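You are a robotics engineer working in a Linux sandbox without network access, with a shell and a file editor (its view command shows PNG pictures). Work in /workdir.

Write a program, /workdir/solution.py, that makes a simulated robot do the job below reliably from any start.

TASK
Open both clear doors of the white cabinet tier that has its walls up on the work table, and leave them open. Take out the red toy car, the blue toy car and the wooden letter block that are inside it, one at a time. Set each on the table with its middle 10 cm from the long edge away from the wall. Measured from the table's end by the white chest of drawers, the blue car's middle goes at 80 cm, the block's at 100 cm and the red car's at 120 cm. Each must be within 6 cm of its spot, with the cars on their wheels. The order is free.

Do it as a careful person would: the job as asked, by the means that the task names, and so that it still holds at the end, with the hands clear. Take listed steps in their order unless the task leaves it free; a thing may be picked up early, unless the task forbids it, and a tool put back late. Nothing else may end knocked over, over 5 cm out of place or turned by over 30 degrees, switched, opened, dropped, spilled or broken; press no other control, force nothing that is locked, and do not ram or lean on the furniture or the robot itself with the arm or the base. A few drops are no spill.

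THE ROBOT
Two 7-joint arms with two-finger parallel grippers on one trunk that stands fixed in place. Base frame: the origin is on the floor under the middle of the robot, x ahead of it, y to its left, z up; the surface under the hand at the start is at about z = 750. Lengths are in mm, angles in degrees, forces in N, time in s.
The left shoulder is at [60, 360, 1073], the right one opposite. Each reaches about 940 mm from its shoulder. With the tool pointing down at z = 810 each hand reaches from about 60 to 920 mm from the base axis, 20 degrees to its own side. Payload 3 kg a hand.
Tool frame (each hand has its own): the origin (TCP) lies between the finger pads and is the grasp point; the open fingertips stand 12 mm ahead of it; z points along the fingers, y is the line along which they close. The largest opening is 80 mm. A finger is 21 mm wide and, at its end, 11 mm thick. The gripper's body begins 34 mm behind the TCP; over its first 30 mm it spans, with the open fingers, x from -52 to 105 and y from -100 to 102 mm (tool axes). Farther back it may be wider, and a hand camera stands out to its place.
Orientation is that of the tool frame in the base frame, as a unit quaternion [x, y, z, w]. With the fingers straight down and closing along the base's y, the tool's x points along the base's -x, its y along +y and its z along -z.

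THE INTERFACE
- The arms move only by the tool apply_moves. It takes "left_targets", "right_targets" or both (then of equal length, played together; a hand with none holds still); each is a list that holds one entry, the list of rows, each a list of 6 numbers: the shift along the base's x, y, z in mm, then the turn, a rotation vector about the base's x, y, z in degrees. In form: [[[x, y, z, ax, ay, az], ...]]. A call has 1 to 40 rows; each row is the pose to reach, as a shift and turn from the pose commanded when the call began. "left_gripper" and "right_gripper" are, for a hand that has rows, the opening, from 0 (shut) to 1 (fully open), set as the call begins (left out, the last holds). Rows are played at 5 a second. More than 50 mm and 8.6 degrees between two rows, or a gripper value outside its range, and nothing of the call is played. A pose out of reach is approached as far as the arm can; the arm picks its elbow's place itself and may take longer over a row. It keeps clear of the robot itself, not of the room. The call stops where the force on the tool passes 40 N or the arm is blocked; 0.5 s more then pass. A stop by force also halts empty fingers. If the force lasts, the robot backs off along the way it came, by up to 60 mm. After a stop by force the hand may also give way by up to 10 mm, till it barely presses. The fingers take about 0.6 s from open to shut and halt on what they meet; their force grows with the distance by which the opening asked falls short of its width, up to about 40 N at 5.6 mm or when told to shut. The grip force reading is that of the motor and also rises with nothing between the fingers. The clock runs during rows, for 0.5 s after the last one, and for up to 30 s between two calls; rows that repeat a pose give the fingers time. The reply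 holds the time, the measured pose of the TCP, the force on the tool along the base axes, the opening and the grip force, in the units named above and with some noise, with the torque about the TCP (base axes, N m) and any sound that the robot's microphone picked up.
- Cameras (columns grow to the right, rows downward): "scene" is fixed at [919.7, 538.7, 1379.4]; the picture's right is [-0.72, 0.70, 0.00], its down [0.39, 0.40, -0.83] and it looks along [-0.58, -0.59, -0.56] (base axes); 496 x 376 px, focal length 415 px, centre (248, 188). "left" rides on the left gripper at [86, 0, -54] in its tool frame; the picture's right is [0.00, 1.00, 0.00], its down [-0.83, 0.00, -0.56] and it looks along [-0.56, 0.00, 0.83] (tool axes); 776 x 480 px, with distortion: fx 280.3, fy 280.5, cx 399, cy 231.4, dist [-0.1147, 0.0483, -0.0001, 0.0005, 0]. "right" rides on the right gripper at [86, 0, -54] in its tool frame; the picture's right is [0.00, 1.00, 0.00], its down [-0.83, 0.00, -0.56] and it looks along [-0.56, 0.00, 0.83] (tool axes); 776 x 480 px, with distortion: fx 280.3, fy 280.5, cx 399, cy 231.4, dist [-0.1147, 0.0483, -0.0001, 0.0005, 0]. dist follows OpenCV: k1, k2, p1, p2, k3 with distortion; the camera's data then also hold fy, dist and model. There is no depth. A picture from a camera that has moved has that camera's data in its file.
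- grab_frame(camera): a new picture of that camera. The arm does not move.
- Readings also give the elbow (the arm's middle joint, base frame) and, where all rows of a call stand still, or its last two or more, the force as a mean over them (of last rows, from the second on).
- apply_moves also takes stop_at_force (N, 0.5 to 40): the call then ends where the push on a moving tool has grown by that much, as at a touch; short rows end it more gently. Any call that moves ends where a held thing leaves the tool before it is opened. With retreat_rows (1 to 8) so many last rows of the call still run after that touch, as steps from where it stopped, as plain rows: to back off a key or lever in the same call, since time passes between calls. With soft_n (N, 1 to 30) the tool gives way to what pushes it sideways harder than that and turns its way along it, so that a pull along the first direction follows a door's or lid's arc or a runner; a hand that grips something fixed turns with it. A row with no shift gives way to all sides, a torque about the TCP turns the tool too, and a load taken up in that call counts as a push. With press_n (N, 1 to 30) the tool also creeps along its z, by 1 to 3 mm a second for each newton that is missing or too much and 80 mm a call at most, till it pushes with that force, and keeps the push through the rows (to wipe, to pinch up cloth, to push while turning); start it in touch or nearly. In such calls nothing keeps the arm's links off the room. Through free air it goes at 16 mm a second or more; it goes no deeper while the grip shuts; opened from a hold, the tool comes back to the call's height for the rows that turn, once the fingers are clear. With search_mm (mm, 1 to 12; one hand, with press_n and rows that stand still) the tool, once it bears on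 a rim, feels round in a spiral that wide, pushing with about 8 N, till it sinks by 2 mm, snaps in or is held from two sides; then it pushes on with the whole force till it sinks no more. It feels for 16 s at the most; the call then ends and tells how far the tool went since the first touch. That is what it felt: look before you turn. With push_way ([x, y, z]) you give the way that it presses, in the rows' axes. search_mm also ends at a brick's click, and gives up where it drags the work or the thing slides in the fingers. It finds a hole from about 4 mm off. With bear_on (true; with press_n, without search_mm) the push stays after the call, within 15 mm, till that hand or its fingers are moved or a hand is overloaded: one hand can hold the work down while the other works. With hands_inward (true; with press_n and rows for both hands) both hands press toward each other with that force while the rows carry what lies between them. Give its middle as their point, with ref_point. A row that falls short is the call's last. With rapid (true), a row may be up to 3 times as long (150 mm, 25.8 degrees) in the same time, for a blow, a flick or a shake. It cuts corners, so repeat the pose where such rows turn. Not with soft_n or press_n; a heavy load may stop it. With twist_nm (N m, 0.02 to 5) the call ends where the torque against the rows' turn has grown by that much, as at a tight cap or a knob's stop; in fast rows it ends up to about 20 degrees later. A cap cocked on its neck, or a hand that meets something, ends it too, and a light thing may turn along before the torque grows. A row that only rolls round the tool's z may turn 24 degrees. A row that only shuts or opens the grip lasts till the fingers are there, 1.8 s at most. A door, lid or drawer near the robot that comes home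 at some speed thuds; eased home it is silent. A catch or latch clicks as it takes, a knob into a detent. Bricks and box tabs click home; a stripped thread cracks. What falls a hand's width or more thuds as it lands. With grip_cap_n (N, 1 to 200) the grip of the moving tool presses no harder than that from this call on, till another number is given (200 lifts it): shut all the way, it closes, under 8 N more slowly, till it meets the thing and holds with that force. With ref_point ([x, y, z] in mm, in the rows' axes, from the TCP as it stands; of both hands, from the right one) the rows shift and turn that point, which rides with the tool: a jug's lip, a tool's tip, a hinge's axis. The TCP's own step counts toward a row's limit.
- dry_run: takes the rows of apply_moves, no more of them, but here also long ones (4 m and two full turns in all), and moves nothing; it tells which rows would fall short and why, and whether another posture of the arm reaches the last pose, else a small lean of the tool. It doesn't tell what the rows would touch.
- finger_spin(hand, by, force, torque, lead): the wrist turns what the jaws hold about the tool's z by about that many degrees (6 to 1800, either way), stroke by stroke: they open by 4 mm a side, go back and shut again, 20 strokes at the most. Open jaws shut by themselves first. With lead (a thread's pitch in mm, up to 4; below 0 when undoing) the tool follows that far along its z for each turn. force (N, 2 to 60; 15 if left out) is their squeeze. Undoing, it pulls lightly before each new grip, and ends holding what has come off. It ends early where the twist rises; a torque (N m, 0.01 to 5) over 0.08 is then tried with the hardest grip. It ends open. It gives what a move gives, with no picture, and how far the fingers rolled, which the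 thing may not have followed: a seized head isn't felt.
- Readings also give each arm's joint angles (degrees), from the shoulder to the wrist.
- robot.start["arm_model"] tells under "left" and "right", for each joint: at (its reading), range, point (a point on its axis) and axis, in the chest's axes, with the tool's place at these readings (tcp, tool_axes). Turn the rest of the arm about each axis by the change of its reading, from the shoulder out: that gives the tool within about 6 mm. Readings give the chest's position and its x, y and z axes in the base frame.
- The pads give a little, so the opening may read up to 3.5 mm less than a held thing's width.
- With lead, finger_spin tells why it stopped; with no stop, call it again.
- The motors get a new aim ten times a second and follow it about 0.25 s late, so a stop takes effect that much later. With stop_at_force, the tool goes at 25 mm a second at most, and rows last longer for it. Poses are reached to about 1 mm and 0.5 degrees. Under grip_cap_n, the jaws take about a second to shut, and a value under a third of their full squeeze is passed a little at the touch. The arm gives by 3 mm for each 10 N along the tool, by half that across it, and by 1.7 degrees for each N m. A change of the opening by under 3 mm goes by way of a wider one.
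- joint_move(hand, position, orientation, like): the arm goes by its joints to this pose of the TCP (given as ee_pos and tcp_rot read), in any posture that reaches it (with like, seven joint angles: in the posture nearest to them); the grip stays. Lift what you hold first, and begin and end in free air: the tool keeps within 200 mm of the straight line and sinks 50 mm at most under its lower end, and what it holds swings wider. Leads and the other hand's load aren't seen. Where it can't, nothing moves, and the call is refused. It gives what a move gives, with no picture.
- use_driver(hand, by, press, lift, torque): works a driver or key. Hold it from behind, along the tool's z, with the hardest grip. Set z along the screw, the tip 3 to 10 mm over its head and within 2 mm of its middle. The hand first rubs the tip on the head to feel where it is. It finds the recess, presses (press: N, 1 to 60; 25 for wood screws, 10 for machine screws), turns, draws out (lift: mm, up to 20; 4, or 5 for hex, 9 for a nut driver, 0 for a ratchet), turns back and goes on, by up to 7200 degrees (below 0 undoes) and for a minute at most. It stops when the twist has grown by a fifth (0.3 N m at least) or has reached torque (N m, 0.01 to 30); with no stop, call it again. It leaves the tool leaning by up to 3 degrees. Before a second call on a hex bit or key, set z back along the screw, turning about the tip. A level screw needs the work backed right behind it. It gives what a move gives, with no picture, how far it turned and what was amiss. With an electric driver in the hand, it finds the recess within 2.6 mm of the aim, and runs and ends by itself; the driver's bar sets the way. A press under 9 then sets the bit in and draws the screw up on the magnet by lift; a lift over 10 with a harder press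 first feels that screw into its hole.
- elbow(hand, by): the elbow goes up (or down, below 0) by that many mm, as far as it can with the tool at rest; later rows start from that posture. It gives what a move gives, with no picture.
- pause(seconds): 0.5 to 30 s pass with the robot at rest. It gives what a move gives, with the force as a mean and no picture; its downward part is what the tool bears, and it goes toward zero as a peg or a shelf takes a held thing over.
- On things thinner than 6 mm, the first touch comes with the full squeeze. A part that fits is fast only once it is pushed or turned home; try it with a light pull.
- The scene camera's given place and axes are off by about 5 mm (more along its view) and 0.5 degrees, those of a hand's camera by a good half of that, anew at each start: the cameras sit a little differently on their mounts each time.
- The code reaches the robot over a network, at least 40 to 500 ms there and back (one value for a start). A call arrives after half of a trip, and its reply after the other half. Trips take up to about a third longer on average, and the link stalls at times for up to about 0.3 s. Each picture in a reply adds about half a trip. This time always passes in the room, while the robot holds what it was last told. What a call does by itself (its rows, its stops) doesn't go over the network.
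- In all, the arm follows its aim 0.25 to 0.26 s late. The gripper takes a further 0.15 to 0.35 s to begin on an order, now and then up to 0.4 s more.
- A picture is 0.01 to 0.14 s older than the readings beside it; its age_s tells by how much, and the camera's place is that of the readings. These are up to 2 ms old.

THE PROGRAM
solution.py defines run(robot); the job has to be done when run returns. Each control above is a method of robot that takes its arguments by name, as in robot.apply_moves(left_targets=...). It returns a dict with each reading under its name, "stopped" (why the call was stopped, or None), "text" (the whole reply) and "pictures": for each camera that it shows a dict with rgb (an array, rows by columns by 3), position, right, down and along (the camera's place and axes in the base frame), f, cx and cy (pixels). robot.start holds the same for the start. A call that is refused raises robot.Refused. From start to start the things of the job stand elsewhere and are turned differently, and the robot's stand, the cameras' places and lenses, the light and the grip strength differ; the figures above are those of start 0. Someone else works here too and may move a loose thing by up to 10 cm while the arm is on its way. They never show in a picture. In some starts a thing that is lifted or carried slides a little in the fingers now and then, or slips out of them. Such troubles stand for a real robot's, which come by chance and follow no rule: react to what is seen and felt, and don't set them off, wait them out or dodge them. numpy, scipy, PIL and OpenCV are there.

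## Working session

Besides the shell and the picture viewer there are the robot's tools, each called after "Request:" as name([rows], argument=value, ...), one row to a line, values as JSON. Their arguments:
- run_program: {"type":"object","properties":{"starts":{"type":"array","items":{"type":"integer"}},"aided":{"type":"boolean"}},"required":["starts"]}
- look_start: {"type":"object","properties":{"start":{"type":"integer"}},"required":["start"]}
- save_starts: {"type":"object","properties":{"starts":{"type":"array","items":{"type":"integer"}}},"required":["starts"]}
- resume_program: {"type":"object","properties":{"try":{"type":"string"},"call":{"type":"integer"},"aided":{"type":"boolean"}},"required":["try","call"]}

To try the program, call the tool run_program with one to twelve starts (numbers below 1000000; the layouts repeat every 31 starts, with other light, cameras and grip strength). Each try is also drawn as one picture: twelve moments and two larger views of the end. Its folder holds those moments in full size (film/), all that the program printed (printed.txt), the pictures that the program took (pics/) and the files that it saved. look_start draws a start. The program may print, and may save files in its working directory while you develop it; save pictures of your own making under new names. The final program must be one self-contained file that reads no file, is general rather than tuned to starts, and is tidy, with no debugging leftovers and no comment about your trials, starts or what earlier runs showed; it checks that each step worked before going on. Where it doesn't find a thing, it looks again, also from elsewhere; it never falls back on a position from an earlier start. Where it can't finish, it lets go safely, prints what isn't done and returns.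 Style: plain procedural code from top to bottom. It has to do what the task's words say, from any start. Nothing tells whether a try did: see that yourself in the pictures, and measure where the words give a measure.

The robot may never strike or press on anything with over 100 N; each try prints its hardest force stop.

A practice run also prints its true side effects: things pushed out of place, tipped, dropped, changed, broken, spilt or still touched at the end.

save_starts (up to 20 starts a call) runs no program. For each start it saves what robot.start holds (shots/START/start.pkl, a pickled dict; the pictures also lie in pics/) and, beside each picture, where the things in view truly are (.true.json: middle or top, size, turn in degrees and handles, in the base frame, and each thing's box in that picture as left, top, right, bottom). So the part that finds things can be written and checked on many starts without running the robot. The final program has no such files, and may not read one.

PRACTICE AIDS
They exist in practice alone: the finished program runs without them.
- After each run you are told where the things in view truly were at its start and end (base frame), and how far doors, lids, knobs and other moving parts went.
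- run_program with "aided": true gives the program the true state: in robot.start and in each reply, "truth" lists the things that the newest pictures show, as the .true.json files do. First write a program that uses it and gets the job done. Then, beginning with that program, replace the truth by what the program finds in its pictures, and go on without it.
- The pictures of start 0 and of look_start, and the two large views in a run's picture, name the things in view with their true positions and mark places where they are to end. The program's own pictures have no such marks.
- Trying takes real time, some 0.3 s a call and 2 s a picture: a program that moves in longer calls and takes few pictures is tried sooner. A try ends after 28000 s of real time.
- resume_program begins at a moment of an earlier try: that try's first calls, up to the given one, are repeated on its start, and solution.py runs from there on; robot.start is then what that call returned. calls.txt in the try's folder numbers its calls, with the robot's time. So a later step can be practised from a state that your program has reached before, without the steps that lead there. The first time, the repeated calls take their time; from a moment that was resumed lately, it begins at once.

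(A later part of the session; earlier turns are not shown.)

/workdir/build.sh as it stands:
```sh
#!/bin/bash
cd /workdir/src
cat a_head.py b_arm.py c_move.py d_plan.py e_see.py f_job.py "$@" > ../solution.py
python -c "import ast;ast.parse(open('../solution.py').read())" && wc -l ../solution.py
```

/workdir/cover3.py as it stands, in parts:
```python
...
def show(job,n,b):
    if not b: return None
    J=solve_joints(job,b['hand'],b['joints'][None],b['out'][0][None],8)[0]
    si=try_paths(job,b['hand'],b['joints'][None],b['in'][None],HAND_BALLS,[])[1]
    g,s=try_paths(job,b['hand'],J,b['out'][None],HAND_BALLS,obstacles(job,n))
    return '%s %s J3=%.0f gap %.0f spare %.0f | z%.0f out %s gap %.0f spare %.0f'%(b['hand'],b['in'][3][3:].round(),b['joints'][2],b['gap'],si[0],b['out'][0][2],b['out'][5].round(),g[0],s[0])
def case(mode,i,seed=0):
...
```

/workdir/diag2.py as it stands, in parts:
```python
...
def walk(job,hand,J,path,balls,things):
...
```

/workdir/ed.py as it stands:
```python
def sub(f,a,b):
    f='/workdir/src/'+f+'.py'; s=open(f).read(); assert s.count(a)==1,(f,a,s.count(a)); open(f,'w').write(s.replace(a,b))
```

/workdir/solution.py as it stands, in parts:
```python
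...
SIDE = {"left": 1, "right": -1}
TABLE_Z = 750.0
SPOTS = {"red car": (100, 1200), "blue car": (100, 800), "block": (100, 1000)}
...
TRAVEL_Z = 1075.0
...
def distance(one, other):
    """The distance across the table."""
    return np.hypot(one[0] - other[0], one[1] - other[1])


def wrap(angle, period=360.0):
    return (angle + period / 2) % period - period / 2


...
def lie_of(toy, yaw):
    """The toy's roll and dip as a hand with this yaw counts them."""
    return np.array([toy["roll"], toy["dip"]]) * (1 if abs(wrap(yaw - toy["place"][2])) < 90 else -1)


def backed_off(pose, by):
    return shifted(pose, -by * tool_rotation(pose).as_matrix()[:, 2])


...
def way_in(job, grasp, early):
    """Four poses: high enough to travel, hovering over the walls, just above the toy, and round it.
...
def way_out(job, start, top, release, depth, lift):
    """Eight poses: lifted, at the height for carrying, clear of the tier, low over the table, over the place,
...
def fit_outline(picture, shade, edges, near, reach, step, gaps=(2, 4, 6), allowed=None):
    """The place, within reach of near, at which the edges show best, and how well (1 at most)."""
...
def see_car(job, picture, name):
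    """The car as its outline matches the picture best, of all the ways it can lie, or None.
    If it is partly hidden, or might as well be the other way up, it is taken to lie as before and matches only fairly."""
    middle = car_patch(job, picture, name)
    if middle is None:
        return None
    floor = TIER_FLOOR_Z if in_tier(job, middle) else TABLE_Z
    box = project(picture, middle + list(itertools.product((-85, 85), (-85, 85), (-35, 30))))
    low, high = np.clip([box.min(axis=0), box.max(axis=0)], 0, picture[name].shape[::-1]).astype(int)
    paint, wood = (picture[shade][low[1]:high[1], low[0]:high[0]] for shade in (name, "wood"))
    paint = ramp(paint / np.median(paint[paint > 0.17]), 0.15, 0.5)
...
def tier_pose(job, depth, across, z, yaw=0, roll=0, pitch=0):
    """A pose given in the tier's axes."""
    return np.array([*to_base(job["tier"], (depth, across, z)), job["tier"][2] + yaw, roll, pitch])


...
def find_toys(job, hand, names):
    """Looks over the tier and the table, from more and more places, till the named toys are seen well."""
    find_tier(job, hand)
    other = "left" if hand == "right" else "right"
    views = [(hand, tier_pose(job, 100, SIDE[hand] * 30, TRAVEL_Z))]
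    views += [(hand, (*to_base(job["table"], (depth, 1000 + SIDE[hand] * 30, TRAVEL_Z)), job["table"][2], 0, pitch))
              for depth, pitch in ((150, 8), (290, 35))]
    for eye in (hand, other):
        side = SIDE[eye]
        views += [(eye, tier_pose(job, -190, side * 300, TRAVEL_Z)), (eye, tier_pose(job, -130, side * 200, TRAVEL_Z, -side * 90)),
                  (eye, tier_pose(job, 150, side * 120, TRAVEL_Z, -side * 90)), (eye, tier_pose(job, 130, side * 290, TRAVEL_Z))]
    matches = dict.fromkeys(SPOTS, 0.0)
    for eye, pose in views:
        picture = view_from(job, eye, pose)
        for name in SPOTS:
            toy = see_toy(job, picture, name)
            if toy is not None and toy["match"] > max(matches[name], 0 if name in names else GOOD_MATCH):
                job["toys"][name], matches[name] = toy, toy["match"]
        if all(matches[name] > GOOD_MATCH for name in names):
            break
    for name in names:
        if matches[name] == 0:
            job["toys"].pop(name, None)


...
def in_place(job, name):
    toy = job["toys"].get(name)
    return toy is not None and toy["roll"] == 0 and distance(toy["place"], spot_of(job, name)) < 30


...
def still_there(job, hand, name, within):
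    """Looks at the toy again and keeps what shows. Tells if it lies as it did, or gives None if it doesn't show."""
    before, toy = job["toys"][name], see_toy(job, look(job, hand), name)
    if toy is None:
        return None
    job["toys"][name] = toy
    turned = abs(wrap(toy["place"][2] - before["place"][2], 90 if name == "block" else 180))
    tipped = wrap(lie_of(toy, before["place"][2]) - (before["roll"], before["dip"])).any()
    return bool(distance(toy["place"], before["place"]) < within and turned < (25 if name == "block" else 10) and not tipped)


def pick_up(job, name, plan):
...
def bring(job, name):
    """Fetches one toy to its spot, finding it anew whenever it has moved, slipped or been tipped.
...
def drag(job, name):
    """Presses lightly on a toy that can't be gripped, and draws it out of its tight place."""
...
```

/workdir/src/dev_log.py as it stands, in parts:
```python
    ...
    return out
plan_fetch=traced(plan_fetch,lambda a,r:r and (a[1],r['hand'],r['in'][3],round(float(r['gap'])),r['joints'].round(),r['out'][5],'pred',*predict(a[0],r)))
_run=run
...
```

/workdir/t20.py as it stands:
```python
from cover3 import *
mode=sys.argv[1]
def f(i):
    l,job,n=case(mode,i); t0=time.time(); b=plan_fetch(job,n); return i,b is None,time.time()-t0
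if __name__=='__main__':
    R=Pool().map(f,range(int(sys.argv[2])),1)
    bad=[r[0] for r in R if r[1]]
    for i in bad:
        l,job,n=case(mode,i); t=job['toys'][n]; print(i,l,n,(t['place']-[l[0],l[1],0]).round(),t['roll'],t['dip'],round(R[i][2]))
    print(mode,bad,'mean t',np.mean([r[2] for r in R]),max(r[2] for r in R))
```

```bash
cd /workdir && python - <<'EOF'
from ed import sub
sub('d_plan','''    routes = [(hover, ready, -130, 35, 0), (hover, ready, -190, 90, 2)]
    if job["toys"][name]["floor"] == TABLE_Z:
        routes = [(above, above, -130, 35, 0), (above, above, -130, 75, 1), (hover, ready, -130, 35, 6), (hover, ready, -190, 90, 8)]
''','''    routes = [(hover, ready, -130, 48, 0), (hover, ready, -190, 90, 2)]
    if job["toys"][name]["floor"] == TABLE_Z:
        routes = [(above, above, -130, 48, 0), (above, above, -130, 75, 1),
                  (hover, ready, -130, 48, 6), (hover, ready, -190, 90, 8)]
''')
sub('f_job','''        find_toys(job, "left", SPOTS)
        for _ in range(5):
            stuck = [name for name in SPOTS if not bring(job, name)]
            for name in stuck:
                if not bring(job, name):
                    drag(job, name)
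            find_toys(job, "left", SPOTS)
            if all(in_place(job, name) for name in SPOTS):
                break
''','''        set_out_toys(job)
''')
sub('f_job','''# ---------------------------------------------------------------- the job
''','''def set_out_toys(job):
    """Brings the toys in turn, till a look at all three shows them on their spots.
    One that can't be gripped is tried again when the others are out of the way, and then dragged free."""
    find_toys(job, "left", SPOTS)
    for _ in range(6):
        stuck = []
        for name in SPOTS:
            if not bring(job, name):
                stuck.append(name)
        for name in stuck:
            if not bring(job, name):
                drag(job, name)
        find_toys(job, "left", SPOTS)
        if all(in_place(job, name) for name in SPOTS):
            return


# ---------------------------------------------------------------- the job
''')
EOF
./build.sh; awk 'length>120 {print FILENAME":"FNR": "$0}' src/[a-f]_*.py; python -m pyflakes solution.py 2>&1 | head
```

```text
957 ../solution.py
src/a_head.py:48: FOREARM_BALLS = ([(out, 33 * np.cos(turn), 33 * np.sin(turn), 24) for out in (-108, 24) for turn in np.arange(8) * np.pi / 4]
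src/b_arm.py:23:         error = np.hstack([(poses[:, :3] - tcp) / 1000, Rotation.from_matrix(wanted @ tool.transpose(0, 2, 1)).as_rotvec()])
src/d_plan.py:37:     """Nothing for grasps with both pads well down the toy's faces, less for shallow ones, minus infinity if they'd miss."""
src/d_plan.py:104:     paths = np.array([way_out(job, start, top, release, depth, lift) for (release, _), (start, top, depth, lift, _) in ways])
src/d_plan.py:129:         options += [{"hand": hand, "joints": joints[i], "in": paths[i], "opening": opening, "gap": gap[i], "merit": merits[i]}
src/d_plan.py:160:         paths = np.array([way_in(job, backed_off([*top, *angles], 12), early) for *angles, early in zip(side * yaws, rolls, pitches, shares)])
src/e_see.py:79:         grid = np.stack(np.meshgrid(*[np.arange(-r, r + s / 2, s) for r, s in zip(reach, step)]), -1).reshape(-1, 3) + place
src/e_see.py:123:     parts = [turn.apply([(along, across, up - 31) for along, up in outline for across in faces]) for outline, faces in sections]
src/e_see.py:156:     If it is partly hidden, or might as well be the other way up, it is taken to lie as before and matches only fairly."""
src/e_see.py:178:         for start in [(*middle[:2], yaw), (*middle[:2], yaw + 180)] + ([before["place"]] if (roll, dip) in known else []):
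src/e_see.py:180:             fit = minimize(misfit, start, (parts,), "Nelder-Mead", options={"initial_simplex": simplex, "xatol": 0.7, "fatol": 0.01})
src/e_see.py:206:         place, match = fit_outline(picture, shade, edges, (*job["tier"][:2], 0), (450, 450, 37.5), (5, 5, 15), (2.5,), allowed)
src/f_job.py:44:         views += [(eye, tier_pose(job, -190, side * 300, TRAVEL_Z)), (eye, tier_pose(job, -130, side * 200, TRAVEL_Z, -side * 90)),
src/f_job.py:45:                   (eye, tier_pose(job, 150, side * 120, TRAVEL_Z, -side * 90)), (eye, tier_pose(job, 130, side * 290, TRAVEL_Z))]
src/f_job.py:147:     return bool(distance(toy["place"], before["place"]) < within and turned < (25 if name == "block" else 10) and not tipped)
src/f_job.py:282:     print("Not done: " + "; ".join(undone) if undone else "Done: both doors are open and the three toys are on their spots.")
python3.13: No module named pyflakes
```

```bash
cd /workdir && python - <<'EOF'
from ed import sub
sub('a_head','''FOREARM_BALLS = ([(out, 33 * np.cos(turn), 33 * np.sin(turn), 24) for out in (-108, 24) for turn in np.arange(8) * np.pi / 4]
''','''FOREARM_BALLS = ([(out, 33 * np.cos(turn), 33 * np.sin(turn), 24)
                  for out in (-108, 24) for turn in np.arange(8) * np.pi / 4]
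''')
sub('b_arm','''        error = np.hstack([(poses[:, :3] - tcp) / 1000, Rotation.from_matrix(wanted @ tool.transpose(0, 2, 1)).as_rotvec()])
''','''        turn = Rotation.from_matrix(wanted @ tool.transpose(0, 2, 1)).as_rotvec()
        error = np.hstack([(poses[:, :3] - tcp) / 1000, turn])
''')
sub('d_plan','''"""Nothing for grasps with both pads well down the toy's faces, less for shallow ones, minus infinity if they'd miss."""''',
'''"""Nothing for grasps with both pads well down the toy's faces, less for shallow ones, minus infinity for a miss."""''')
sub('d_plan','''    paths = np.array([way_out(job, start, top, release, depth, lift) for (release, _), (start, top, depth, lift, _) in ways])
''','''    paths = np.array([way_out(job, start, top, release, depth, lift)
                      for (release, _), (start, top, depth, lift, _) in ways])
''')
sub('d_plan','''        options += [{"hand": hand, "joints": joints[i], "in": paths[i], "opening": opening, "gap": gap[i], "merit": merits[i]}
''','''        options += [{"hand": hand, "joints": joints[i], "in": paths[i], "opening": opening, "merit": merits[i]}
''')
sub('d_plan','''        paths = np.array([way_in(job, backed_off([*top, *angles], 12), early) for *angles, early in zip(side * yaws, rolls, pitches, shares)])
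''','''        paths = np.array([way_in(job, backed_off([*top, *angles], 12), early)
                          for *angles, early in zip(side * yaws, rolls, pitches, shares)])
''')
sub('e_see','''        grid = np.stack(np.meshgrid(*[np.arange(-r, r + s / 2, s) for r, s in zip(reach, step)]), -1).reshape(-1, 3) + place
''','''        offsets = [np.arange(-far, far + pace / 2, pace) for far, pace in zip(reach, step)]
        grid = place + np.stack(np.meshgrid(*offsets), -1).reshape(-1, 3)
''')
sub('e_see','''    parts = [turn.apply([(along, across, up - 31) for along, up in outline for across in faces]) for outline, faces in sections]
''','''    parts = [turn.apply([(along, across, up - 31) for along, up in outline for across in faces])
             for outline, faces in sections]
''')
sub('e_see','''    """The car as its outline matches the picture best, of all the ways it can lie, or None.
    If it is partly hidden, or might as well be the other way up, it is taken to lie as before and matches only fairly."""''',
'''    """The car as its outline matches the picture best, of all the ways it can lie, or None. If it is partly
    hidden, or might as well be the other way up, it is taken to lie as before and matches only fairly."""''')
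sub('e_see','''        for start in [(*middle[:2], yaw), (*middle[:2], yaw + 180)] + ([before["place"]] if (roll, dip) in known else []):
            simplex = start + np.vstack([np.zeros(3), 10 * np.eye(3)])
            fit = minimize(misfit, start, (parts,), "Nelder-Mead", options={"initial_simplex": simplex, "xatol": 0.7, "fatol": 0.01})
''','''        guesses = [(*middle[:2], yaw), (*middle[:2], yaw + 180)] + ([before["place"]] if (roll, dip) in known else [])
        for guess in guesses:
            options = {"initial_simplex": guess + np.vstack([np.zeros(3), 10 * np.eye(3)]), "xatol": 0.7, "fatol": 0.01}
            fit = minimize(misfit, guess, (parts,), "Nelder-Mead", options=options)
''')
sub('e_see','''        place, match = fit_outline(picture, shade, edges, (*job["tier"][:2], 0), (450, 450, 37.5), (5, 5, 15), (2.5,), allowed)
''','''        place, match = fit_outline(picture, shade, edges, (*job["tier"][:2], 0), (450, 450, 37.5), (5, 5, 15),
                                   gaps=(2.5,), allowed=allowed)
''')
sub('f_job','''        side = SIDE[eye]
        views += [(eye, tier_pose(job, -190, side * 300, TRAVEL_Z)), (eye, tier_pose(job, -130, side * 200, TRAVEL_Z, -side * 90)),
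                  (eye, tier_pose(job, 150, side * 120, TRAVEL_Z, -side * 90)), (eye, tier_pose(job, 130, side * 290, TRAVEL_Z))]
''','''        views += [(eye, tier_pose(job, depth, SIDE[eye] * across, TRAVEL_Z, SIDE[eye] * yaw))
                  for depth, across, yaw in ((-190, 300, 0), (-130, 200, -90), (150, 120, -90), (130, 290, 0))]
''')
sub('f_job','''    tipped = wrap(lie_of(toy, before["place"][2]) - (before["roll"], before["dip"])).any()
    return bool(distance(toy["place"], before["place"]) < within and turned < (25 if name == "block" else 10) and not tipped)
''','''    tipped = wrap(lie_of(toy, before["place"][2]) - (before["roll"], before["dip"])).any()
    moved = distance(toy["place"], before["place"])
    return bool(moved < within and turned < (25 if name == "block" else 10) and not tipped)
''')
sub('f_job','''    print("Not done: " + "; ".join(undone) if undone else "Done: both doors are open and the three toys are on their spots.")''',
'''    if undone:
        print("Not done:", "; ".join(undone))
    else:
        print("Done: both doors are open and the three toys are on their spots.")''')
s=open('src/dev_log.py').read().replace("round(float(r['gap']))","round(float(r['merit']))"); open('src/dev_log.py','w').write(s)
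s=open('cover3.py').read().replace("b['gap']","b['merit']"); open('cover3.py','w').write(s)
EOF
./build.sh; awk 'length>120 {print FILENAME":"FNR": "$0}' src/[a-f]_*.py; export OMP_NUM_THREADS=1; python t20.py nom 30; python t20.py stage 18;  python t20.py tipped 30
python - <<'EOF'
import ast,re
src=open('/workdir/solution.py').read(); t=ast.parse(src)
for n in t.body:
    names=[n.name] if isinstance(n,(ast.FunctionDef,ast.ClassDef)) else [x.id for tg in getattr(n,'targets',[]) for x in ast.walk(tg) if isinstance(x,ast.Name)]
    for nm in names:
        if len(re.findall(r'\b'+nm+r'\b',src))<2: print('unused',nm)
EOF
```

```text
968 ../solution.py
nom [] mean t 5.009453026453654 12.73222827911377
stage [] mean t 3.436738067203098 6.5772035121917725
tipped [] mean t 6.851576773325602 10.450251579284668
```

Request:
run_program(starts=[144,145,148,149,150,151,153,154,311,499,2500,70018])

```text
start 144: the program ran to its end; ended at 380 s after 158 calls; force stops 0; side effects: none; picture: runs/027_start144/film.png
truly, at the start (base frame, mm): base tier left door middle [584.0, 128.0, 871.0], turned to 0.0 degrees (shut 0.0, open 150.0); base tier right door middle [584.0, -90.0, 871.0], turned to 0.0 degrees (shut 0.0, open 150.0); toy car middle [765.0, 129.0, 794.0], turned -90.0 degrees; work table front strip top [305.0, 0.0, 750.0], turned -90.0 degrees; toy car middle [765.0, -91.0, 794.0], turned -90.0 degrees; letter block middle [735.0, 19.0, 781.0], turned -90.0 degrees; base tier front snap bead middle [586.0, 19.0, 967.0], slid to 0.0 (shut 0.0, open 4.0); base tier door frame middle [584.0, 19.0, 846.0], turned to 90.0 degrees (shut 0.0, open 90.0); base tier right side panel middle [785.0, -216.0, 872.0], turned to 90.0 degrees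 (shut 0.0, open 90.0); base tier left side panel middle [785.0, 254.0, 872.0], turned to 90.0 degrees (shut 0.0, open 90.0); next tier right door middle [612.0, 480.0, 768.0], turned to -0.0 degrees (shut 0.0, open 150.0); next tier right side panel middle [710.0, 447.0, 779.0], turned to -0.0 degrees (shut 0.0, open 90.0); base tier middle [785.0, 19.0, 769.0], turned -90.0 degrees
truly, at the end (base frame, mm): base tier left door middle [500.0, 298.0, 871.0], turned to 133.8 degrees (shut 0.0, open 150.0); base tier right door middle [510.0, -275.0, 871.0], turned to 135.9 degrees (shut 0.0, open 150.0); toy car middle [286.0, 205.0, 781.0], turned 90.0 degrees; work table front strip top [305.0, 0.0, 750.0], turned -90.0 degrees; toy car middle [285.0, -197.0, 781.0], turned 90.0 degrees; letter block middle [283.0, 2.0, 768.0], turned 0.0 degrees; rubber mallet middle [515.0, -470.0, 779.0], turned -86.0 degrees; sponge middle [510.0, -720.0, 766.0]; next tier door frame middle [587.0, 589.0, 768.0], turned to -0.0 degrees (shut 0.0, open 90.0); next tier left door middle [612.0, 698.0, 768.0], turned to -0.0 degrees (shut 0.0, open 150.0); rolled socks middle [519.0, 902.0, 776.0]; next tier right door middle [612.0, 480.0, 768.0], turned to -0.0 degrees (shut 0.0, open 150.0)
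truly, parts that move: base tier left door turns from 0 (shut) to 150 (open) degrees: 0 at the start, 0 to 133.8 on the way, 133.8 at the end; base tier right door turns from 0 (shut) to 150 (open) degrees: 0 at the start, 0 to 136.2 on the way, 135.9 at the end; base tier front snap bead slides from 0 (shut) to 4 (open) mm: 0 at the start, 0 to 0 on the way, 0 at the end; base tier door frame turns from 0 (shut) to 90 (open) degrees: 90 at the start, 89.8 to 90 on the way, 90 at the end; base tier right side panel turns from 0 (shut) to 90 (open) degrees: 90 at the start, 90 to 90 on the way, 90 at the end; base tier left side panel turns from 0 (shut) to 90 (open) degrees: 90 at the start, 90 to 90 on the way, 90 at the end; next tier right door turns from 0 (shut) to 150 (open) degrees: -0 at the start, -0 to -0 on the way, -0 at the end; next tier right side panel turns from 0 (shut) to 90 (open) degrees: -0 at the start, -0 to -0 on the way, -0 at the end
Done: both doors are open and the three toys are on their spots.

start 145: the program ran to its end; ended at 356 s after 143 calls; force stops 0; side effects: none; picture: runs/027_start145/film.png
truly, at the start (base frame, mm): base tier left door middle [584.0, 73.0, 871.0], turned to 0.0 degrees (shut 0.0, open 150.0); base tier right door middle [584.0, -145.0, 871.0], turned to 0.0 degrees (shut 0.0, open 150.0); toy car middle [765.0, 74.0, 794.0], turned -90.0 degrees; work table front strip top [305.0, 0.0, 750.0], turned -90.0 degrees; toy car middle [765.0, -146.0, 794.0], turned -90.0 degrees; letter block middle [735.0, -36.0, 781.0], turned -90.0 degrees; base tier left snap bead middle [785.0, 197.0, 967.0], slid to 0.0 (shut 0.0, open 4.0); base tier right snap bead middle [785.0, -270.0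, 967.0], slid to 0.0 (shut 0.0, open 4.0); base tier left side panel middle [785.0, 199.0, 872.0], turned to 90.0 degrees (shut 0.0, open 90.0); base tier front snap bead middle [586.0, -36.0, 967.0], slid to 0.0 (shut 0.0, open 4.0); base tier right side panel middle [785.0, -271.0, 872.0], turned to 90.0 degrees (shut 0.0, open 90.0); next tier right side panel middle [710.0, 392.0, 779.0], turned to -0.0 degrees (shut 0.0, open 90.0); base tier door frame middle [584.0, -36.0, 846.0], turned to 90.0 degrees (shut 0.0, open 90.0); next tier right door middle [612.0, 425.0, 768.0], turned to -0.0 degrees (shut 0.0, open 150.0); next tier door frame middle [587.0, 534.0, 768.0], turned to -0.0 degrees (shut 0.0, open 90.0); next tier back snap bead middle [712.0, 534.0, 766.0], slid to 0.0 (shut 0.0, open 4.0)
truly, at the end (base frame, mm): base tier left door middle [506.0, 247.0, 871.0], turned to 133.1 degrees (shut 0.0, open 150.0); base tier right door middle [509.0, -323.0, 871.0], turned to 134.6 degrees (shut 0.0, open 150.0); toy car middle [280.0, 203.0, 781.0], turned 0.0 degrees; work table front strip top [305.0, 0.0, 750.0], turned -90.0 degrees; toy car middle [280.0, -198.0, 781.0], turned 90.0 degrees; letter block middle [280.0, 3.0, 768.0], turned 1.0 degrees; rubber mallet middle [515.0, -470.0, 779.0], turned -86.0 degrees; sponge middle [510.0, -720.0, 766.0]; next tier left door middle [612.0, 643.0, 768.0], turned to -0.0 degrees (shut 0.0, open 150.0); next tier door frame middle [587.0, 534.0, 768.0], turned to -0.0 degrees (shut 0.0, open 90.0); rolled socks middle [519.0, 902.0, 776.0]; next tier left side panel middle [710.0, 676.0, 779.0], turned to -0.0 degrees (shut 0.0, open 90.0)
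truly, parts that move: base tier left door turns from 0 (shut) to 150 (open) degrees: 0 at the start, 0 to 133.1 on the way, 133.1 at the end; base tier right door turns from 0 (shut) to 150 (open) degrees: 0 at the start, 0 to 134.7 on the way, 134.6 at the end; base tier left snap bead slides from 0 (shut) to 4 (open) mm: 0 at the start, 0 to 0 on the way, 0 at the end; base tier right snap bead slides from 0 (shut) to 4 (open) mm: 0 at the start, 0 to 0 on the way, 0 at the end; base tier left side panel turns from 0 (shut) to 90 (open) degrees: 90 at the start, 90 to 90 on the way, 90 at the end; base tier front snap bead slides from 0 (shut) to 4 (open) mm: 0 at the start, 0 to 0 on the way, 0 at the end; base tier right side panel turns from 0 (shut) to 90 (open) degrees: 90 at the start, 90 to 90 on the way, 90 at the end; next tier right side panel turns from 0 (shut) to 90 (open) degrees: -0 at the start, -0 to -0 on the way, -0 at the end
Done: both doors are open and the three toys are on their spots.

start 148: the program ran to its end; ended at 384 s after 163 calls; force stops 0; side effects: none; picture: runs/027_start148/film.png
truly, at the start (base frame, mm): base tier left door middle [584.0, 69.0, 871.0], turned to 0.0 degrees (shut 0.0, open 150.0); base tier right door middle [584.0, -149.0, 871.0], turned to 0.0 degrees (shut 0.0, open 150.0); toy car middle [765.0, 70.0, 794.0], turned -90.0 degrees; work table front strip top [305.0, 0.0, 750.0], turned -90.0 degrees; toy car middle [765.0, -150.0, 794.0], turned -90.0 degrees; letter block middle [735.0, -40.0, 781.0], turned -90.0 degrees; base tier front snap bead middle [586.0, -40.0, 967.0], slid to 0.0 (shut 0.0, open 4.0); base tier left side panel middle [785.0, 195.0, 872.0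], turned to 90.0 degrees (shut 0.0, open 90.0); base tier right snap bead middle [785.0, -274.0, 967.0], slid to 0.0 (shut 0.0, open 4.0); base tier door frame middle [584.0, -40.0, 846.0], turned to 90.0 degrees (shut 0.0, open 90.0); base tier right side panel middle [785.0, -275.0, 872.0], turned to 90.0 degrees (shut 0.0, open 90.0); next tier right side panel middle [710.0, 388.0, 779.0], turned to -0.0 degrees (shut 0.0, open 90.0); next tier right door middle [612.0, 421.0, 768.0], turned to -0.0 degrees (shut 0.0, open 150.0); base tier middle [785.0, -40.0, 769.0], turned -90.0 degrees; rubber mallet middle [515.0, -470.0, 779.0], turned -86.0 degrees
truly, at the end (base frame, mm): base tier left door middle [507.0, 245.0, 871.0], turned to 134.9 degrees (shut 0.0, open 150.0); base tier right door middle [508.0, -328.0, 871.0], turned to 134.3 degrees (shut 0.0, open 150.0); toy car middle [291.0, 207.0, 781.0], turned -45.0 degrees; work table front strip top [305.0, 0.0, 750.0], turned -90.0 degrees; toy car middle [286.0, -193.0, 781.0], turned 90.0 degrees; letter block middle [286.0, 7.0, 768.0], turned -1.0 degrees; rubber mallet middle [515.0, -470.0, 779.0], turned -86.0 degrees; sponge middle [510.0, -720.0, 766.0]; next tier left door middle [612.0, 639.0, 768.0], turned to -0.0 degrees (shut 0.0, open 150.0); next tier door frame middle [587.0, 530.0, 768.0], turned to -0.0 degrees (shut 0.0, open 90.0); rolled socks middle [519.0, 902.0, 776.0]; next tier left side panel middle [710.0, 672.0, 779.0], turned to -0.0 degrees (shut 0.0, open 90.0)
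truly, parts that move: base tier left door turns from 0 (shut) to 150 (open) degrees: 0 at the start, 0 to 134.9 on the way, 134.9 at the end; base tier right door turns from 0 (shut) to 150 (open) degrees: 0 at the start, 0 to 134.6 on the way, 134.3 at the end; base tier front snap bead slides from 0 (shut) to 4 (open) mm: 0 at the start, 0 to 0 on the way, 0 at the end; base tier left side panel turns from 0 (shut) to 90 (open) degrees: 90 at the start, 90 to 90 on the way, 90 at the end; base tier right snap bead slides from 0 (shut) to 4 (open) mm: 0 at the start, 0 to 0 on the way, 0 at the end; base tier door frame turns from 0 (shut) to 90 (open) degrees: 90 at the start, 89.9 to 90 on the way, 90 at the end; base tier right side panel turns from 0 (shut) to 90 (open) degrees: 90 at the start, 90 to 90 on the way, 90 at the end; next tier right side panel turns from 0 (shut) to 90 (open) degrees: -0 at the start, -0 to -0 on the way, -0 at the end
Done: both doors are open and the three toys are on their spots.

start 149: the program ran to its end; ended at 392 s after 152 calls; force stops 0; side effects: none; picture: runs/027_start149/film.png
truly, at the start (base frame, mm): base tier left door middle [584.0, 79.0, 871.0], turned to 0.0 degrees (shut 0.0, open 150.0); base tier right door middle [584.0, -139.0, 871.0], turned to 0.0 degrees (shut 0.0, open 150.0); toy car middle [765.0, 80.0, 794.0], turned -90.0 degrees; work table front strip top [305.0, 0.0, 750.0], turned -90.0 degrees; toy car middle [765.0, -140.0, 794.0], turned -90.0 degrees; letter block middle [735.0, -30.0, 781.0], turned -90.0 degrees; base tier left snap bead middle [785.0, 203.0, 967.0], slid to 0.0 (shut 0.0, open 4.0); base tier left side panel middle [785.0, 205.0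, 872.0], turned to 90.0 degrees (shut 0.0, open 90.0); base tier right snap bead middle [785.0, -263.0, 967.0], slid to 0.0 (shut 0.0, open 4.0); base tier front snap bead middle [586.0, -30.0, 967.0], slid to 0.0 (shut 0.0, open 4.0); next tier right side panel middle [710.0, 398.0, 779.0], turned to -0.0 degrees (shut 0.0, open 90.0); next tier right door middle [612.0, 431.0, 768.0], turned to -0.0 degrees (shut 0.0, open 150.0); base tier right side panel middle [785.0, -265.0, 872.0], turned to 90.0 degrees (shut 0.0, open 90.0); base tier door frame middle [584.0, -30.0, 846.0], turned to 90.0 degrees (shut 0.0, open 90.0); rubber mallet middle [515.0, -470.0, 779.0], turned -86.0 degrees; next tier door frame middle [587.0, 540.0, 768.0], turned to -0.0 degrees (shut 0.0, open 90.0)
truly, at the end (base frame, mm): base tier left door middle [504.0, 253.0, 871.0], turned to 133.9 degrees (shut 0.0, open 150.0); base tier right door middle [510.0, -320.0, 871.0], turned to 135.7 degrees (shut 0.0, open 150.0); toy car middle [285.0, 205.0, 781.0], turned 0.0 degrees; work table front strip top [305.0, 0.0, 750.0], turned -90.0 degrees; toy car middle [282.0, -195.0, 781.0], turned 89.0 degrees; letter block middle [282.0, 4.0, 768.0], turned 0.0 degrees; rubber mallet middle [515.0, -470.0, 779.0], turned -86.0 degrees; sponge middle [510.0, -720.0, 766.0]; next tier left door middle [612.0, 649.0, 768.0], turned to -0.0 degrees (shut 0.0, open 150.0); next tier door frame middle [587.0, 540.0, 768.0], turned to -0.0 degrees (shut 0.0, open 90.0); rolled socks middle [519.0, 902.0, 776.0]; next tier left side panel middle [710.0, 682.0, 779.0], turned to -0.0 degrees (shut 0.0, open 90.0)
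truly, parts that move: base tier left door turns from 0 (shut) to 150 (open) degrees: 0 at the start, 0 to 134.1 on the way, 133.9 at the end; base tier right door turns from 0 (shut) to 150 (open) degrees: 0 at the start, 0 to 136 on the way, 135.7 at the end; base tier left snap bead slides from 0 (shut) to 4 (open) mm: 0 at the start, 0 to 0 on the way, 0 at the end; base tier left side panel turns from 0 (shut) to 90 (open) degrees: 90 at the start, 90 to 90 on the way, 90 at the end; base tier right snap bead slides from 0 (shut) to 4 (open) mm: 0 at the start, 0 to 0 on the way, 0 at the end; base tier front snap bead slides from 0 (shut) to 4 (open) mm: 0 at the start, 0 to 0 on the way, 0 at the end; next tier right side panel turns from 0 (shut) to 90 (open) degrees: -0 at the start, -0 to -0 on the way, -0 at the end; next tier right door turns from 0 (shut) to 150 (open) degrees: -0 at the start, -0 to -0 on the way, -0 at the end
Done: both doors are open and the three toys are on their spots.

start 150: the program ran to its end; ended at 317 s after 128 calls; force stops 0; side effects: none; picture: runs/027_start150/film.png
truly, at the start (base frame, mm): base tier left door middle [584.0, 73.0, 871.0], turned to 0.0 degrees (shut 0.0, open 150.0); base tier right door middle [584.0, -145.0, 871.0], turned to 0.0 degrees (shut 0.0, open 150.0); toy car middle [765.0, 74.0, 794.0], turned -90.0 degrees; work table front strip top [305.0, 0.0, 750.0], turned -90.0 degrees; toy car middle [765.0, -146.0, 794.0], turned -90.0 degrees; letter block middle [735.0, -36.0, 781.0], turned -90.0 degrees; base tier right snap bead middle [785.0, -269.0, 967.0], slid to 0.0 (shut 0.0, open 4.0); base tier left side panel middle [785.0, 199.0, 872.0], turned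 to 90.0 degrees (shut 0.0, open 90.0); base tier front snap bead middle [586.0, -36.0, 967.0], slid to 0.0 (shut 0.0, open 4.0); base tier right side panel middle [785.0, -271.0, 872.0], turned to 90.0 degrees (shut 0.0, open 90.0); next tier right side panel middle [710.0, 392.0, 779.0], turned to -0.0 degrees (shut 0.0, open 90.0); next tier right door middle [612.0, 425.0, 768.0], turned to -0.0 degrees (shut 0.0, open 150.0); base tier door frame middle [584.0, -36.0, 846.0], turned to 90.0 degrees (shut 0.0, open 90.0); rubber mallet middle [515.0, -470.0, 779.0], turned -86.0 degrees; next tier door frame middle [587.0, 534.0, 768.0], turned to -0.0 degrees (shut 0.0, open 90.0); next tier back snap bead middle [712.0, 534.0, 766.0], slid to 0.0 (shut 0.0, open 4.0)
truly, at the end (base frame, mm): base tier left door middle [507.0, 250.0, 871.0], turned to 133.2 degrees (shut 0.0, open 150.0); base tier right door middle [506.0, -321.0, 871.0], turned to 134.7 degrees (shut 0.0, open 150.0); toy car middle [280.0, 211.0, 781.0], turned 0.0 degrees; work table front strip top [305.0, 0.0, 750.0], turned -90.0 degrees; toy car middle [281.0, -190.0, 781.0], turned 90.0 degrees; letter block middle [278.0, 11.0, 768.0], turned 1.0 degrees; rubber mallet middle [515.0, -470.0, 779.0], turned -86.0 degrees; sponge middle [510.0, -720.0, 766.0]; next tier left door middle [612.0, 643.0, 768.0], turned to -0.0 degrees (shut 0.0, open 150.0); next tier door frame middle [587.0, 534.0, 768.0], turned to -0.0 degrees (shut 0.0, open 90.0); rolled socks middle [519.0, 902.0, 776.0]; next tier left side panel middle [710.0, 676.0, 779.0], turned to -0.0 degrees (shut 0.0, open 90.0)
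truly, parts that move: base tier left door turns from 0 (shut) to 150 (open) degrees: 0 at the start, 0 to 133.2 on the way, 133.2 at the end; base tier right door turns from 0 (shut) to 150 (open) degrees: 0 at the start, 0 to 134.7 on the way, 134.7 at the end; base tier right snap bead slides from 0 (shut) to 4 (open) mm: 0 at the start, 0 to 0 on the way, 0 at the end; base tier left side panel turns from 0 (shut) to 90 (open) degrees: 90 at the start, 90 to 90 on the way, 90 at the end; base tier front snap bead slides from 0 (shut) to 4 (open) mm: 0 at the start, 0 to 0 on the way, 0 at the end; base tier right side panel turns from 0 (shut) to 90 (open) degrees: 90 at the start, 90 to 90 on the way, 90 at the end; next tier right side panel turns from 0 (shut) to 90 (open) degrees: -0 at the start, -0 to -0 on the way, -0 at the end; next tier right door turns from 0 (shut) to 150 (open) degrees: -0 at the start, -0 to -0 on the way, -0 at the end
Done: both doors are open and the three toys are on their spots.

start 151: the program ran to its end; ended at 534 s after 204 calls; force stops 0; side effects: none; picture: runs/027_start151/film.png
truly, at the start (base frame, mm): base tier left door middle [584.0, 15.0, 871.0], turned to 0.0 degrees (shut 0.0, open 150.0); base tier right door middle [584.0, -203.0, 871.0], turned to 0.0 degrees (shut 0.0, open 150.0); toy car middle [765.0, 16.0, 794.0], turned -90.0 degrees; work table front strip top [305.0, -50.0, 750.0], turned -90.0 degrees; toy car middle [765.0, -204.0, 794.0], turned -90.0 degrees; letter block middle [735.0, -94.0, 781.0], turned -90.0 degrees; base tier front snap bead middle [586.0, -94.0, 967.0], slid to 0.0 (shut 0.0, open 4.0); base tier door frame middle [584.0, -94.0, 846.0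], turned to 90.0 degrees (shut 0.0, open 90.0); base tier right side panel middle [785.0, -329.0, 872.0], turned to 90.0 degrees (shut 0.0, open 90.0); base tier left snap bead middle [785.0, 139.0, 967.0], slid to 0.0 (shut 0.0, open 4.0); base tier left side panel middle [785.0, 141.0, 872.0], turned to 90.0 degrees (shut 0.0, open 90.0); rubber mallet middle [515.0, -520.0, 779.0], turned -86.0 degrees; next tier right door middle [612.0, 367.0, 768.0], turned to -0.0 degrees (shut 0.0, open 150.0); base tier middle [785.0, -94.0, 769.0], turned -90.0 degrees; next tier right side panel middle [710.0, 334.0, 779.0], turned to -0.0 degrees (shut 0.0, open 90.0)
truly, at the end (base frame, mm): base tier left door middle [509.0, 193.0, 871.0], turned to 135.3 degrees (shut 0.0, open 150.0); base tier right door middle [508.0, -381.0, 871.0], turned to 135.5 degrees (shut 0.0, open 150.0); toy car middle [273.0, 157.0, 781.0], turned -90.0 degrees; work table front strip top [305.0, -50.0, 750.0], turned -90.0 degrees; toy car middle [275.0, -241.0, 781.0], turned -90.0 degrees; letter block middle [274.0, -48.0, 768.0], turned -90.0 degrees; rubber mallet middle [515.0, -520.0, 779.0], turned -86.0 degrees; sponge middle [510.0, -770.0, 766.0]; next tier left door middle [612.0, 585.0, 768.0], turned to -0.0 degrees (shut 0.0, open 150.0); rolled socks middle [519.0, 852.0, 776.0]; next tier door frame middle [587.0, 476.0, 768.0], turned to -0.0 degrees (shut 0.0, open 90.0); next tier left side panel middle [710.0, 618.0, 779.0], turned to -0.0 degrees (shut 0.0, open 90.0)
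truly, parts that move: base tier left door turns from 0 (shut) to 150 (open) degrees: 0 at the start, 0 to 135.3 on the way, 135.3 at the end; base tier right door turns from 0 (shut) to 150 (open) degrees: 0 at the start, 0 to 135.5 on the way, 135.5 at the end; base tier front snap bead slides from 0 (shut) to 4 (open) mm: 0 at the start, 0 to 0 on the way, 0 at the end; base tier door frame turns from 0 (shut) to 90 (open) degrees: 90 at the start, 89.8 to 90 on the way, 90 at the end; base tier right side panel turns from 0 (shut) to 90 (open) degrees: 90 at the start, 90 to 90 on the way, 90 at the end; base tier left snap bead slides from 0 (shut) to 4 (open) mm: 0 at the start, 0 to 0 on the way, 0 at the end; base tier left side panel turns from 0 (shut) to 90 (open) degrees: 90 at the start, 90 to 90 on the way, 90 at the end; next tier right door turns from 0 (shut) to 150 (open) degrees: -0 at the start, -0 to -0 on the way, -0 at the end
Done: both doors are open and the three toys are on their spots.

start 153: the program ran to its end; ended at 386 s after 149 calls; force stops 0; side effects: none; picture: runs/027_start153/film.png
truly, at the start (base frame, mm): base tier left door middle [584.0, 69.0, 871.0], turned to 0.0 degrees (shut 0.0, open 150.0); base tier right door middle [584.0, -149.0, 871.0], turned to 0.0 degrees (shut 0.0, open 150.0); toy car middle [765.0, 70.0, 794.0], turned -90.0 degrees; work table front strip top [305.0, 0.0, 750.0], turned -90.0 degrees; toy car middle [765.0, -150.0, 794.0], turned -90.0 degrees; letter block middle [735.0, -40.0, 781.0], turned -90.0 degrees; base tier right snap bead middle [785.0, -273.0, 967.0], slid to 0.0 (shut 0.0, open 4.0); base tier front snap bead middle [586.0, -40.0, 967.0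], slid to 0.0 (shut 0.0, open 4.0); base tier left side panel middle [785.0, 195.0, 872.0], turned to 90.0 degrees (shut 0.0, open 90.0); base tier right side panel middle [785.0, -275.0, 872.0], turned to 90.0 degrees (shut 0.0, open 90.0); next tier right door middle [612.0, 421.0, 768.0], turned to -0.0 degrees (shut 0.0, open 150.0); next tier right side panel middle [710.0, 388.0, 779.0], turned to -0.0 degrees (shut 0.0, open 90.0); base tier door frame middle [584.0, -40.0, 846.0], turned to 90.0 degrees (shut 0.0, open 90.0); rubber mallet middle [515.0, -470.0, 779.0], turned -86.0 degrees; next tier door frame middle [587.0, 530.0, 768.0], turned to -0.0 degrees (shut 0.0, open 90.0); next tier middle [710.0, 530.0, 769.0], turned -90.0 degrees
truly, at the end (base frame, mm): base tier left door middle [505.0, 242.0, 871.0], turned to 133.4 degrees (shut 0.0, open 150.0); base tier right door middle [510.0, -330.0, 871.0], turned to 135.3 degrees (shut 0.0, open 150.0); toy car middle [283.0, 200.0, 781.0], turned 135.0 degrees; work table front strip top [305.0, 0.0, 750.0], turned -90.0 degrees; toy car middle [281.0, -198.0, 781.0], turned 90.0 degrees; letter block middle [282.0, 1.0, 768.0], turned 0.0 degrees; rubber mallet middle [515.0, -470.0, 779.0], turned -86.0 degrees; sponge middle [510.0, -720.0, 766.0]; next tier left door middle [612.0, 639.0, 768.0], turned to -0.0 degrees (shut 0.0, open 150.0); next tier door frame middle [587.0, 530.0, 768.0], turned to -0.0 degrees (shut 0.0, open 90.0); rolled socks middle [519.0, 902.0, 776.0]; next tier left side panel middle [710.0, 672.0, 779.0], turned to -0.0 degrees (shut 0.0, open 90.0)
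truly, parts that move: base tier left door turns from 0 (shut) to 150 (open) degrees: 0 at the start, 0 to 133.4 on the way, 133.4 at the end; base tier right door turns from 0 (shut) to 150 (open) degrees: 0 at the start, 0 to 135.6 on the way, 135.3 at the end; base tier right snap bead slides from 0 (shut) to 4 (open) mm: 0 at the start, 0 to 0 on the way, 0 at the end; base tier front snap bead slides from 0 (shut) to 4 (open) mm: 0 at the start, 0 to 0 on the way, 0 at the end; base tier left side panel turns from 0 (shut) to 90 (open) degrees: 90 at the start, 90 to 90 on the way, 90 at the end; base tier right side panel turns from 0 (shut) to 90 (open) degrees: 90 at the start, 90 to 90 on the way, 90 at the end; next tier right door turns from 0 (shut) to 150 (open) degrees: -0 at the start, -0 to -0 on the way, -0 at the end; next tier right side panel turns from 0 (shut) to 90 (open) degrees: -0 at the start, -0 to -0 on the way, -0 at the end
Done: both doors are open and the three toys are on their spots.

start 154: the program ran to its end; ended at 489 s after 174 calls; force stops 0; side effects: none; picture: runs/027_start154/film.png
truly, at the start (base frame, mm): base tier left door middle [584.0, 79.0, 871.0], turned to 0.0 degrees (shut 0.0, open 150.0); base tier right door middle [584.0, -139.0, 871.0], turned to 0.0 degrees (shut 0.0, open 150.0); toy car middle [765.0, 80.0, 794.0], turned -90.0 degrees; work table front strip top [305.0, 0.0, 750.0], turned -90.0 degrees; toy car middle [765.0, -140.0, 794.0], turned -90.0 degrees; letter block middle [735.0, -30.0, 781.0], turned -90.0 degrees; base tier left snap bead middle [785.0, 203.0, 967.0], slid to 0.0 (shut 0.0, open 4.0); base tier left side panel middle [785.0, 205.0,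 872.0], turned to 90.0 degrees (shut 0.0, open 90.0); base tier front snap bead middle [586.0, -30.0, 967.0], slid to 0.0 (shut 0.0, open 4.0); next tier right side panel middle [710.0, 398.0, 779.0], turned to -0.0 degrees (shut 0.0, open 90.0); base tier door frame middle [584.0, -30.0, 846.0], turned to 90.0 degrees (shut 0.0, open 90.0); next tier right door middle [612.0, 431.0, 768.0], turned to -0.0 degrees (shut 0.0, open 150.0); base tier right snap bead middle [785.0, -264.0, 967.0], slid to 0.0 (shut 0.0, open 4.0); base tier right side panel middle [785.0, -265.0, 872.0], turned to 90.0 degrees (shut 0.0, open 90.0); next tier door frame middle [587.0, 540.0, 768.0], turned to -0.0 degrees (shut 0.0, open 90.0); next tier back snap bead middle [712.0, 540.0, 766.0], slid to 0.0 (shut 0.0, open 4.0)
truly, at the end (base frame, mm): base tier left door middle [507.0, 255.0, 871.0], turned to 133.3 degrees (shut 0.0, open 150.0); base tier right door middle [508.0, -316.0, 871.0], turned to 134.4 degrees (shut 0.0, open 150.0); toy car middle [279.0, 211.0, 781.0], turned 90.0 degrees; work table front strip top [305.0, 0.0, 750.0], turned -90.0 degrees; toy car middle [280.0, -196.0, 781.0], turned 90.0 degrees; letter block middle [280.0, 7.0, 768.0], turned 0.0 degrees; rubber mallet middle [515.0, -470.0, 779.0], turned -86.0 degrees; sponge middle [510.0, -720.0, 766.0]; next tier left door middle [612.0, 649.0, 768.0], turned to -0.0 degrees (shut 0.0, open 150.0); next tier door frame middle [587.0, 540.0, 768.0], turned to -0.0 degrees (shut 0.0, open 90.0); rolled socks middle [519.0, 902.0, 776.0]; next tier left side panel middle [710.0, 682.0, 779.0], turned to -0.0 degrees (shut 0.0, open 90.0)
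truly, parts that move: base tier left door turns from 0 (shut) to 150 (open) degrees: 0 at the start, 0 to 133.4 on the way, 133.3 at the end; base tier right door turns from 0 (shut) to 150 (open) degrees: 0 at the start, 0 to 134.4 on the way, 134.4 at the end; base tier left snap bead slides from 0 (shut) to 4 (open) mm: 0 at the start, 0 to 0 on the way, 0 at the end; base tier left side panel turns from 0 (shut) to 90 (open) degrees: 90 at the start, 90 to 90 on the way, 90 at the end; base tier front snap bead slides from 0 (shut) to 4 (open) mm: 0 at the start, 0 to 0 on the way, 0 at the end; next tier right side panel turns from 0 (shut) to 90 (open) degrees: -0 at the start, -0 to -0 on the way, -0 at the end; base tier door frame turns from 0 (shut) to 90 (open) degrees: 90 at the start, 90 to 90 on the way, 90 at the end; next tier right door turns from 0 (shut) to 150 (open) degrees: -0 at the start, -0 to -0 on the way, -0 at the end
Done: both doors are open and the three toys are on their spots.

start 311: the program ran to its end; ended at 494 s after 164 calls; force stops 0; side effects: none; picture: runs/027_start311/film.png
truly, at the start (base frame, mm): base tier left door middle [558.0, 109.0, 871.0], turned to 0.0 degrees (shut 0.0, open 150.0); base tier right door middle [558.0, -109.0, 871.0], turned to 0.0 degrees (shut 0.0, open 150.0); toy car middle [739.0, 110.0, 794.0], turned -90.0 degrees; work table front strip top [305.0, 0.0, 750.0], turned -90.0 degrees; toy car middle [739.0, -110.0, 794.0], turned -90.0 degrees; letter block middle [709.0, 0.0, 781.0], turned -90.0 degrees; base tier left snap bead middle [759.0, 233.0, 967.0], slid to 0.0 (shut 0.0, open 4.0); base tier right snap bead middle [759.0, -234.0, 967.0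], slid to 0.0 (shut 0.0, open 4.0); base tier front snap bead middle [560.0, 0.0, 967.0], slid to 0.0 (shut 0.0, open 4.0); base tier left side panel middle [759.0, 235.0, 872.0], turned to 90.0 degrees (shut 0.0, open 90.0); base tier right side panel middle [759.0, -235.0, 872.0], turned to 90.0 degrees (shut 0.0, open 90.0); base tier door frame middle [558.0, 0.0, 846.0], turned to 90.0 degrees (shut 0.0, open 90.0); next tier right side panel middle [684.0, 428.0, 779.0], turned to -0.0 degrees (shut 0.0, open 90.0); base tier middle [759.0, 0.0, 769.0], turned -90.0 degrees; rubber mallet middle [515.0, -470.0, 779.0], turned -86.0 degrees; next tier right door middle [586.0, 461.0, 768.0], turned to -0.0 degrees (shut 0.0, open 150.0)
truly, at the end (base frame, mm): base tier left door middle [477.0, 281.0, 871.0], turned to 131.8 degrees (shut 0.0, open 150.0); base tier right door middle [483.0, -289.0, 871.0], turned to 135.4 degrees (shut 0.0, open 150.0); toy car middle [282.0, 200.0, 781.0], turned -45.0 degrees; work table front strip top [305.0, 0.0, 750.0], turned -90.0 degrees; toy car middle [282.0, -199.0, 781.0], turned -135.0 degrees; letter block middle [282.0, -1.0, 768.0], turned -90.0 degrees; rubber mallet middle [515.0, -470.0, 779.0], turned -86.0 degrees; sponge middle [510.0, -720.0, 766.0]; next tier door frame middle [561.0, 570.0, 768.0], turned to -0.0 degrees (shut 0.0, open 90.0); next tier left door middle [586.0, 679.0, 768.0], turned to -0.0 degrees (shut 0.0, open 150.0); next tier right door middle [586.0, 461.0, 768.0], turned to -0.0 degrees (shut 0.0, open 150.0); rolled socks middle [519.0, 902.0, 776.0]; next tier left side panel middle [684.0, 712.0, 779.0], turned to -0.0 degrees (shut 0.0, open 90.0); spray bottle trigger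 middle [744.0, -909.0, 975.0], turned to -0.0 degrees (shut 0.0, open 20.0)
truly, parts that move: base tier left door turns from 0 (shut) to 150 (open) degrees: 0 at the start, 0 to 132 on the way, 131.8 at the end; base tier right door turns from 0 (shut) to 150 (open) degrees: 0 at the start, 0 to 135.4 on the way, 135.4 at the end; base tier left snap bead slides from 0 (shut) to 4 (open) mm: 0 at the start, 0 to 0 on the way, 0 at the end; base tier right snap bead slides from 0 (shut) to 4 (open) mm: 0 at the start, 0 to 0 on the way, 0 at the end; base tier front snap bead slides from 0 (shut) to 4 (open) mm: 0 at the start, 0 to 0 on the way, 0 at the end; base tier left side panel turns from 0 (shut) to 90 (open) degrees: 90 at the start, 90 to 90 on the way, 90 at the end; base tier right side panel turns from 0 (shut) to 90 (open) degrees: 90 at the start, 90 to 90 on the way, 90 at the end; base tier door frame turns from 0 (shut) to 90 (open) degrees: 90 at the start, 89.9 to 90 on the way, 90 at the end
Done: both doors are open and the three toys are on their spots.

start 499: the program ran to its end; ended at 401 s after 158 calls; force stops 0; side effects: none; picture: runs/027_start499/film.png
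truly, at the start (base frame, mm): base tier left door middle [584.0, 74.0, 871.0], turned to 0.0 degrees (shut 0.0, open 150.0); base tier right door middle [584.0, -144.0, 871.0], turned to 0.0 degrees (shut 0.0, open 150.0); toy car middle [765.0, 75.0, 794.0], turned -90.0 degrees; work table front strip top [305.0, 0.0, 750.0], turned -90.0 degrees; toy car middle [765.0, -145.0, 794.0], turned -90.0 degrees; letter block middle [735.0, -35.0, 781.0], turned -90.0 degrees; base tier front snap bead middle [586.0, -35.0, 967.0], slid to 0.0 (shut 0.0, open 4.0); base tier left side panel middle [785.0, 200.0, 872.0], turned to 90.0 degrees (shut 0.0, open 90.0); base tier right snap bead middle [785.0, -269.0, 967.0], slid to 0.0 (shut 0.0, open 4.0); base tier door frame middle [584.0, -35.0, 846.0], turned to 90.0 degrees (shut 0.0, open 90.0); base tier right side panel middle [785.0, -270.0, 872.0], turned to 90.0 degrees (shut 0.0, open 90.0); next tier right side panel middle [710.0, 393.0, 779.0], turned to -0.0 degrees (shut 0.0, open 90.0); next tier right door middle [612.0, 426.0, 768.0], turned to -0.0 degrees (shut 0.0, open 150.0); rubber mallet middle [515.0, -470.0, 779.0], turned -86.0 degrees
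truly, at the end (base frame, mm): base tier left door middle [507.0, 249.0, 871.0], turned to 133.1 degrees (shut 0.0, open 150.0); base tier right door middle [511.0, -323.0, 871.0], turned to 135.9 degrees (shut 0.0, open 150.0); toy car middle [274.0, 210.0, 781.0], turned 90.0 degrees; work table front strip top [305.0, 0.0, 750.0], turned -90.0 degrees; toy car middle [275.0, -192.0, 781.0], turned 90.0 degrees; letter block middle [272.0, 9.0, 768.0], turned 1.0 degrees; rubber mallet middle [515.0, -470.0, 779.0], turned -86.0 degrees; sponge middle [510.0, -720.0, 766.0]; next tier left door middle [612.0, 644.0, 768.0], turned to -0.0 degrees (shut 0.0, open 150.0); next tier door frame middle [587.0, 535.0, 768.0], turned to -0.0 degrees (shut 0.0, open 90.0); next tier left side panel middle [710.0, 677.0, 779.0], turned to -0.0 degrees (shut 0.0, open 90.0)
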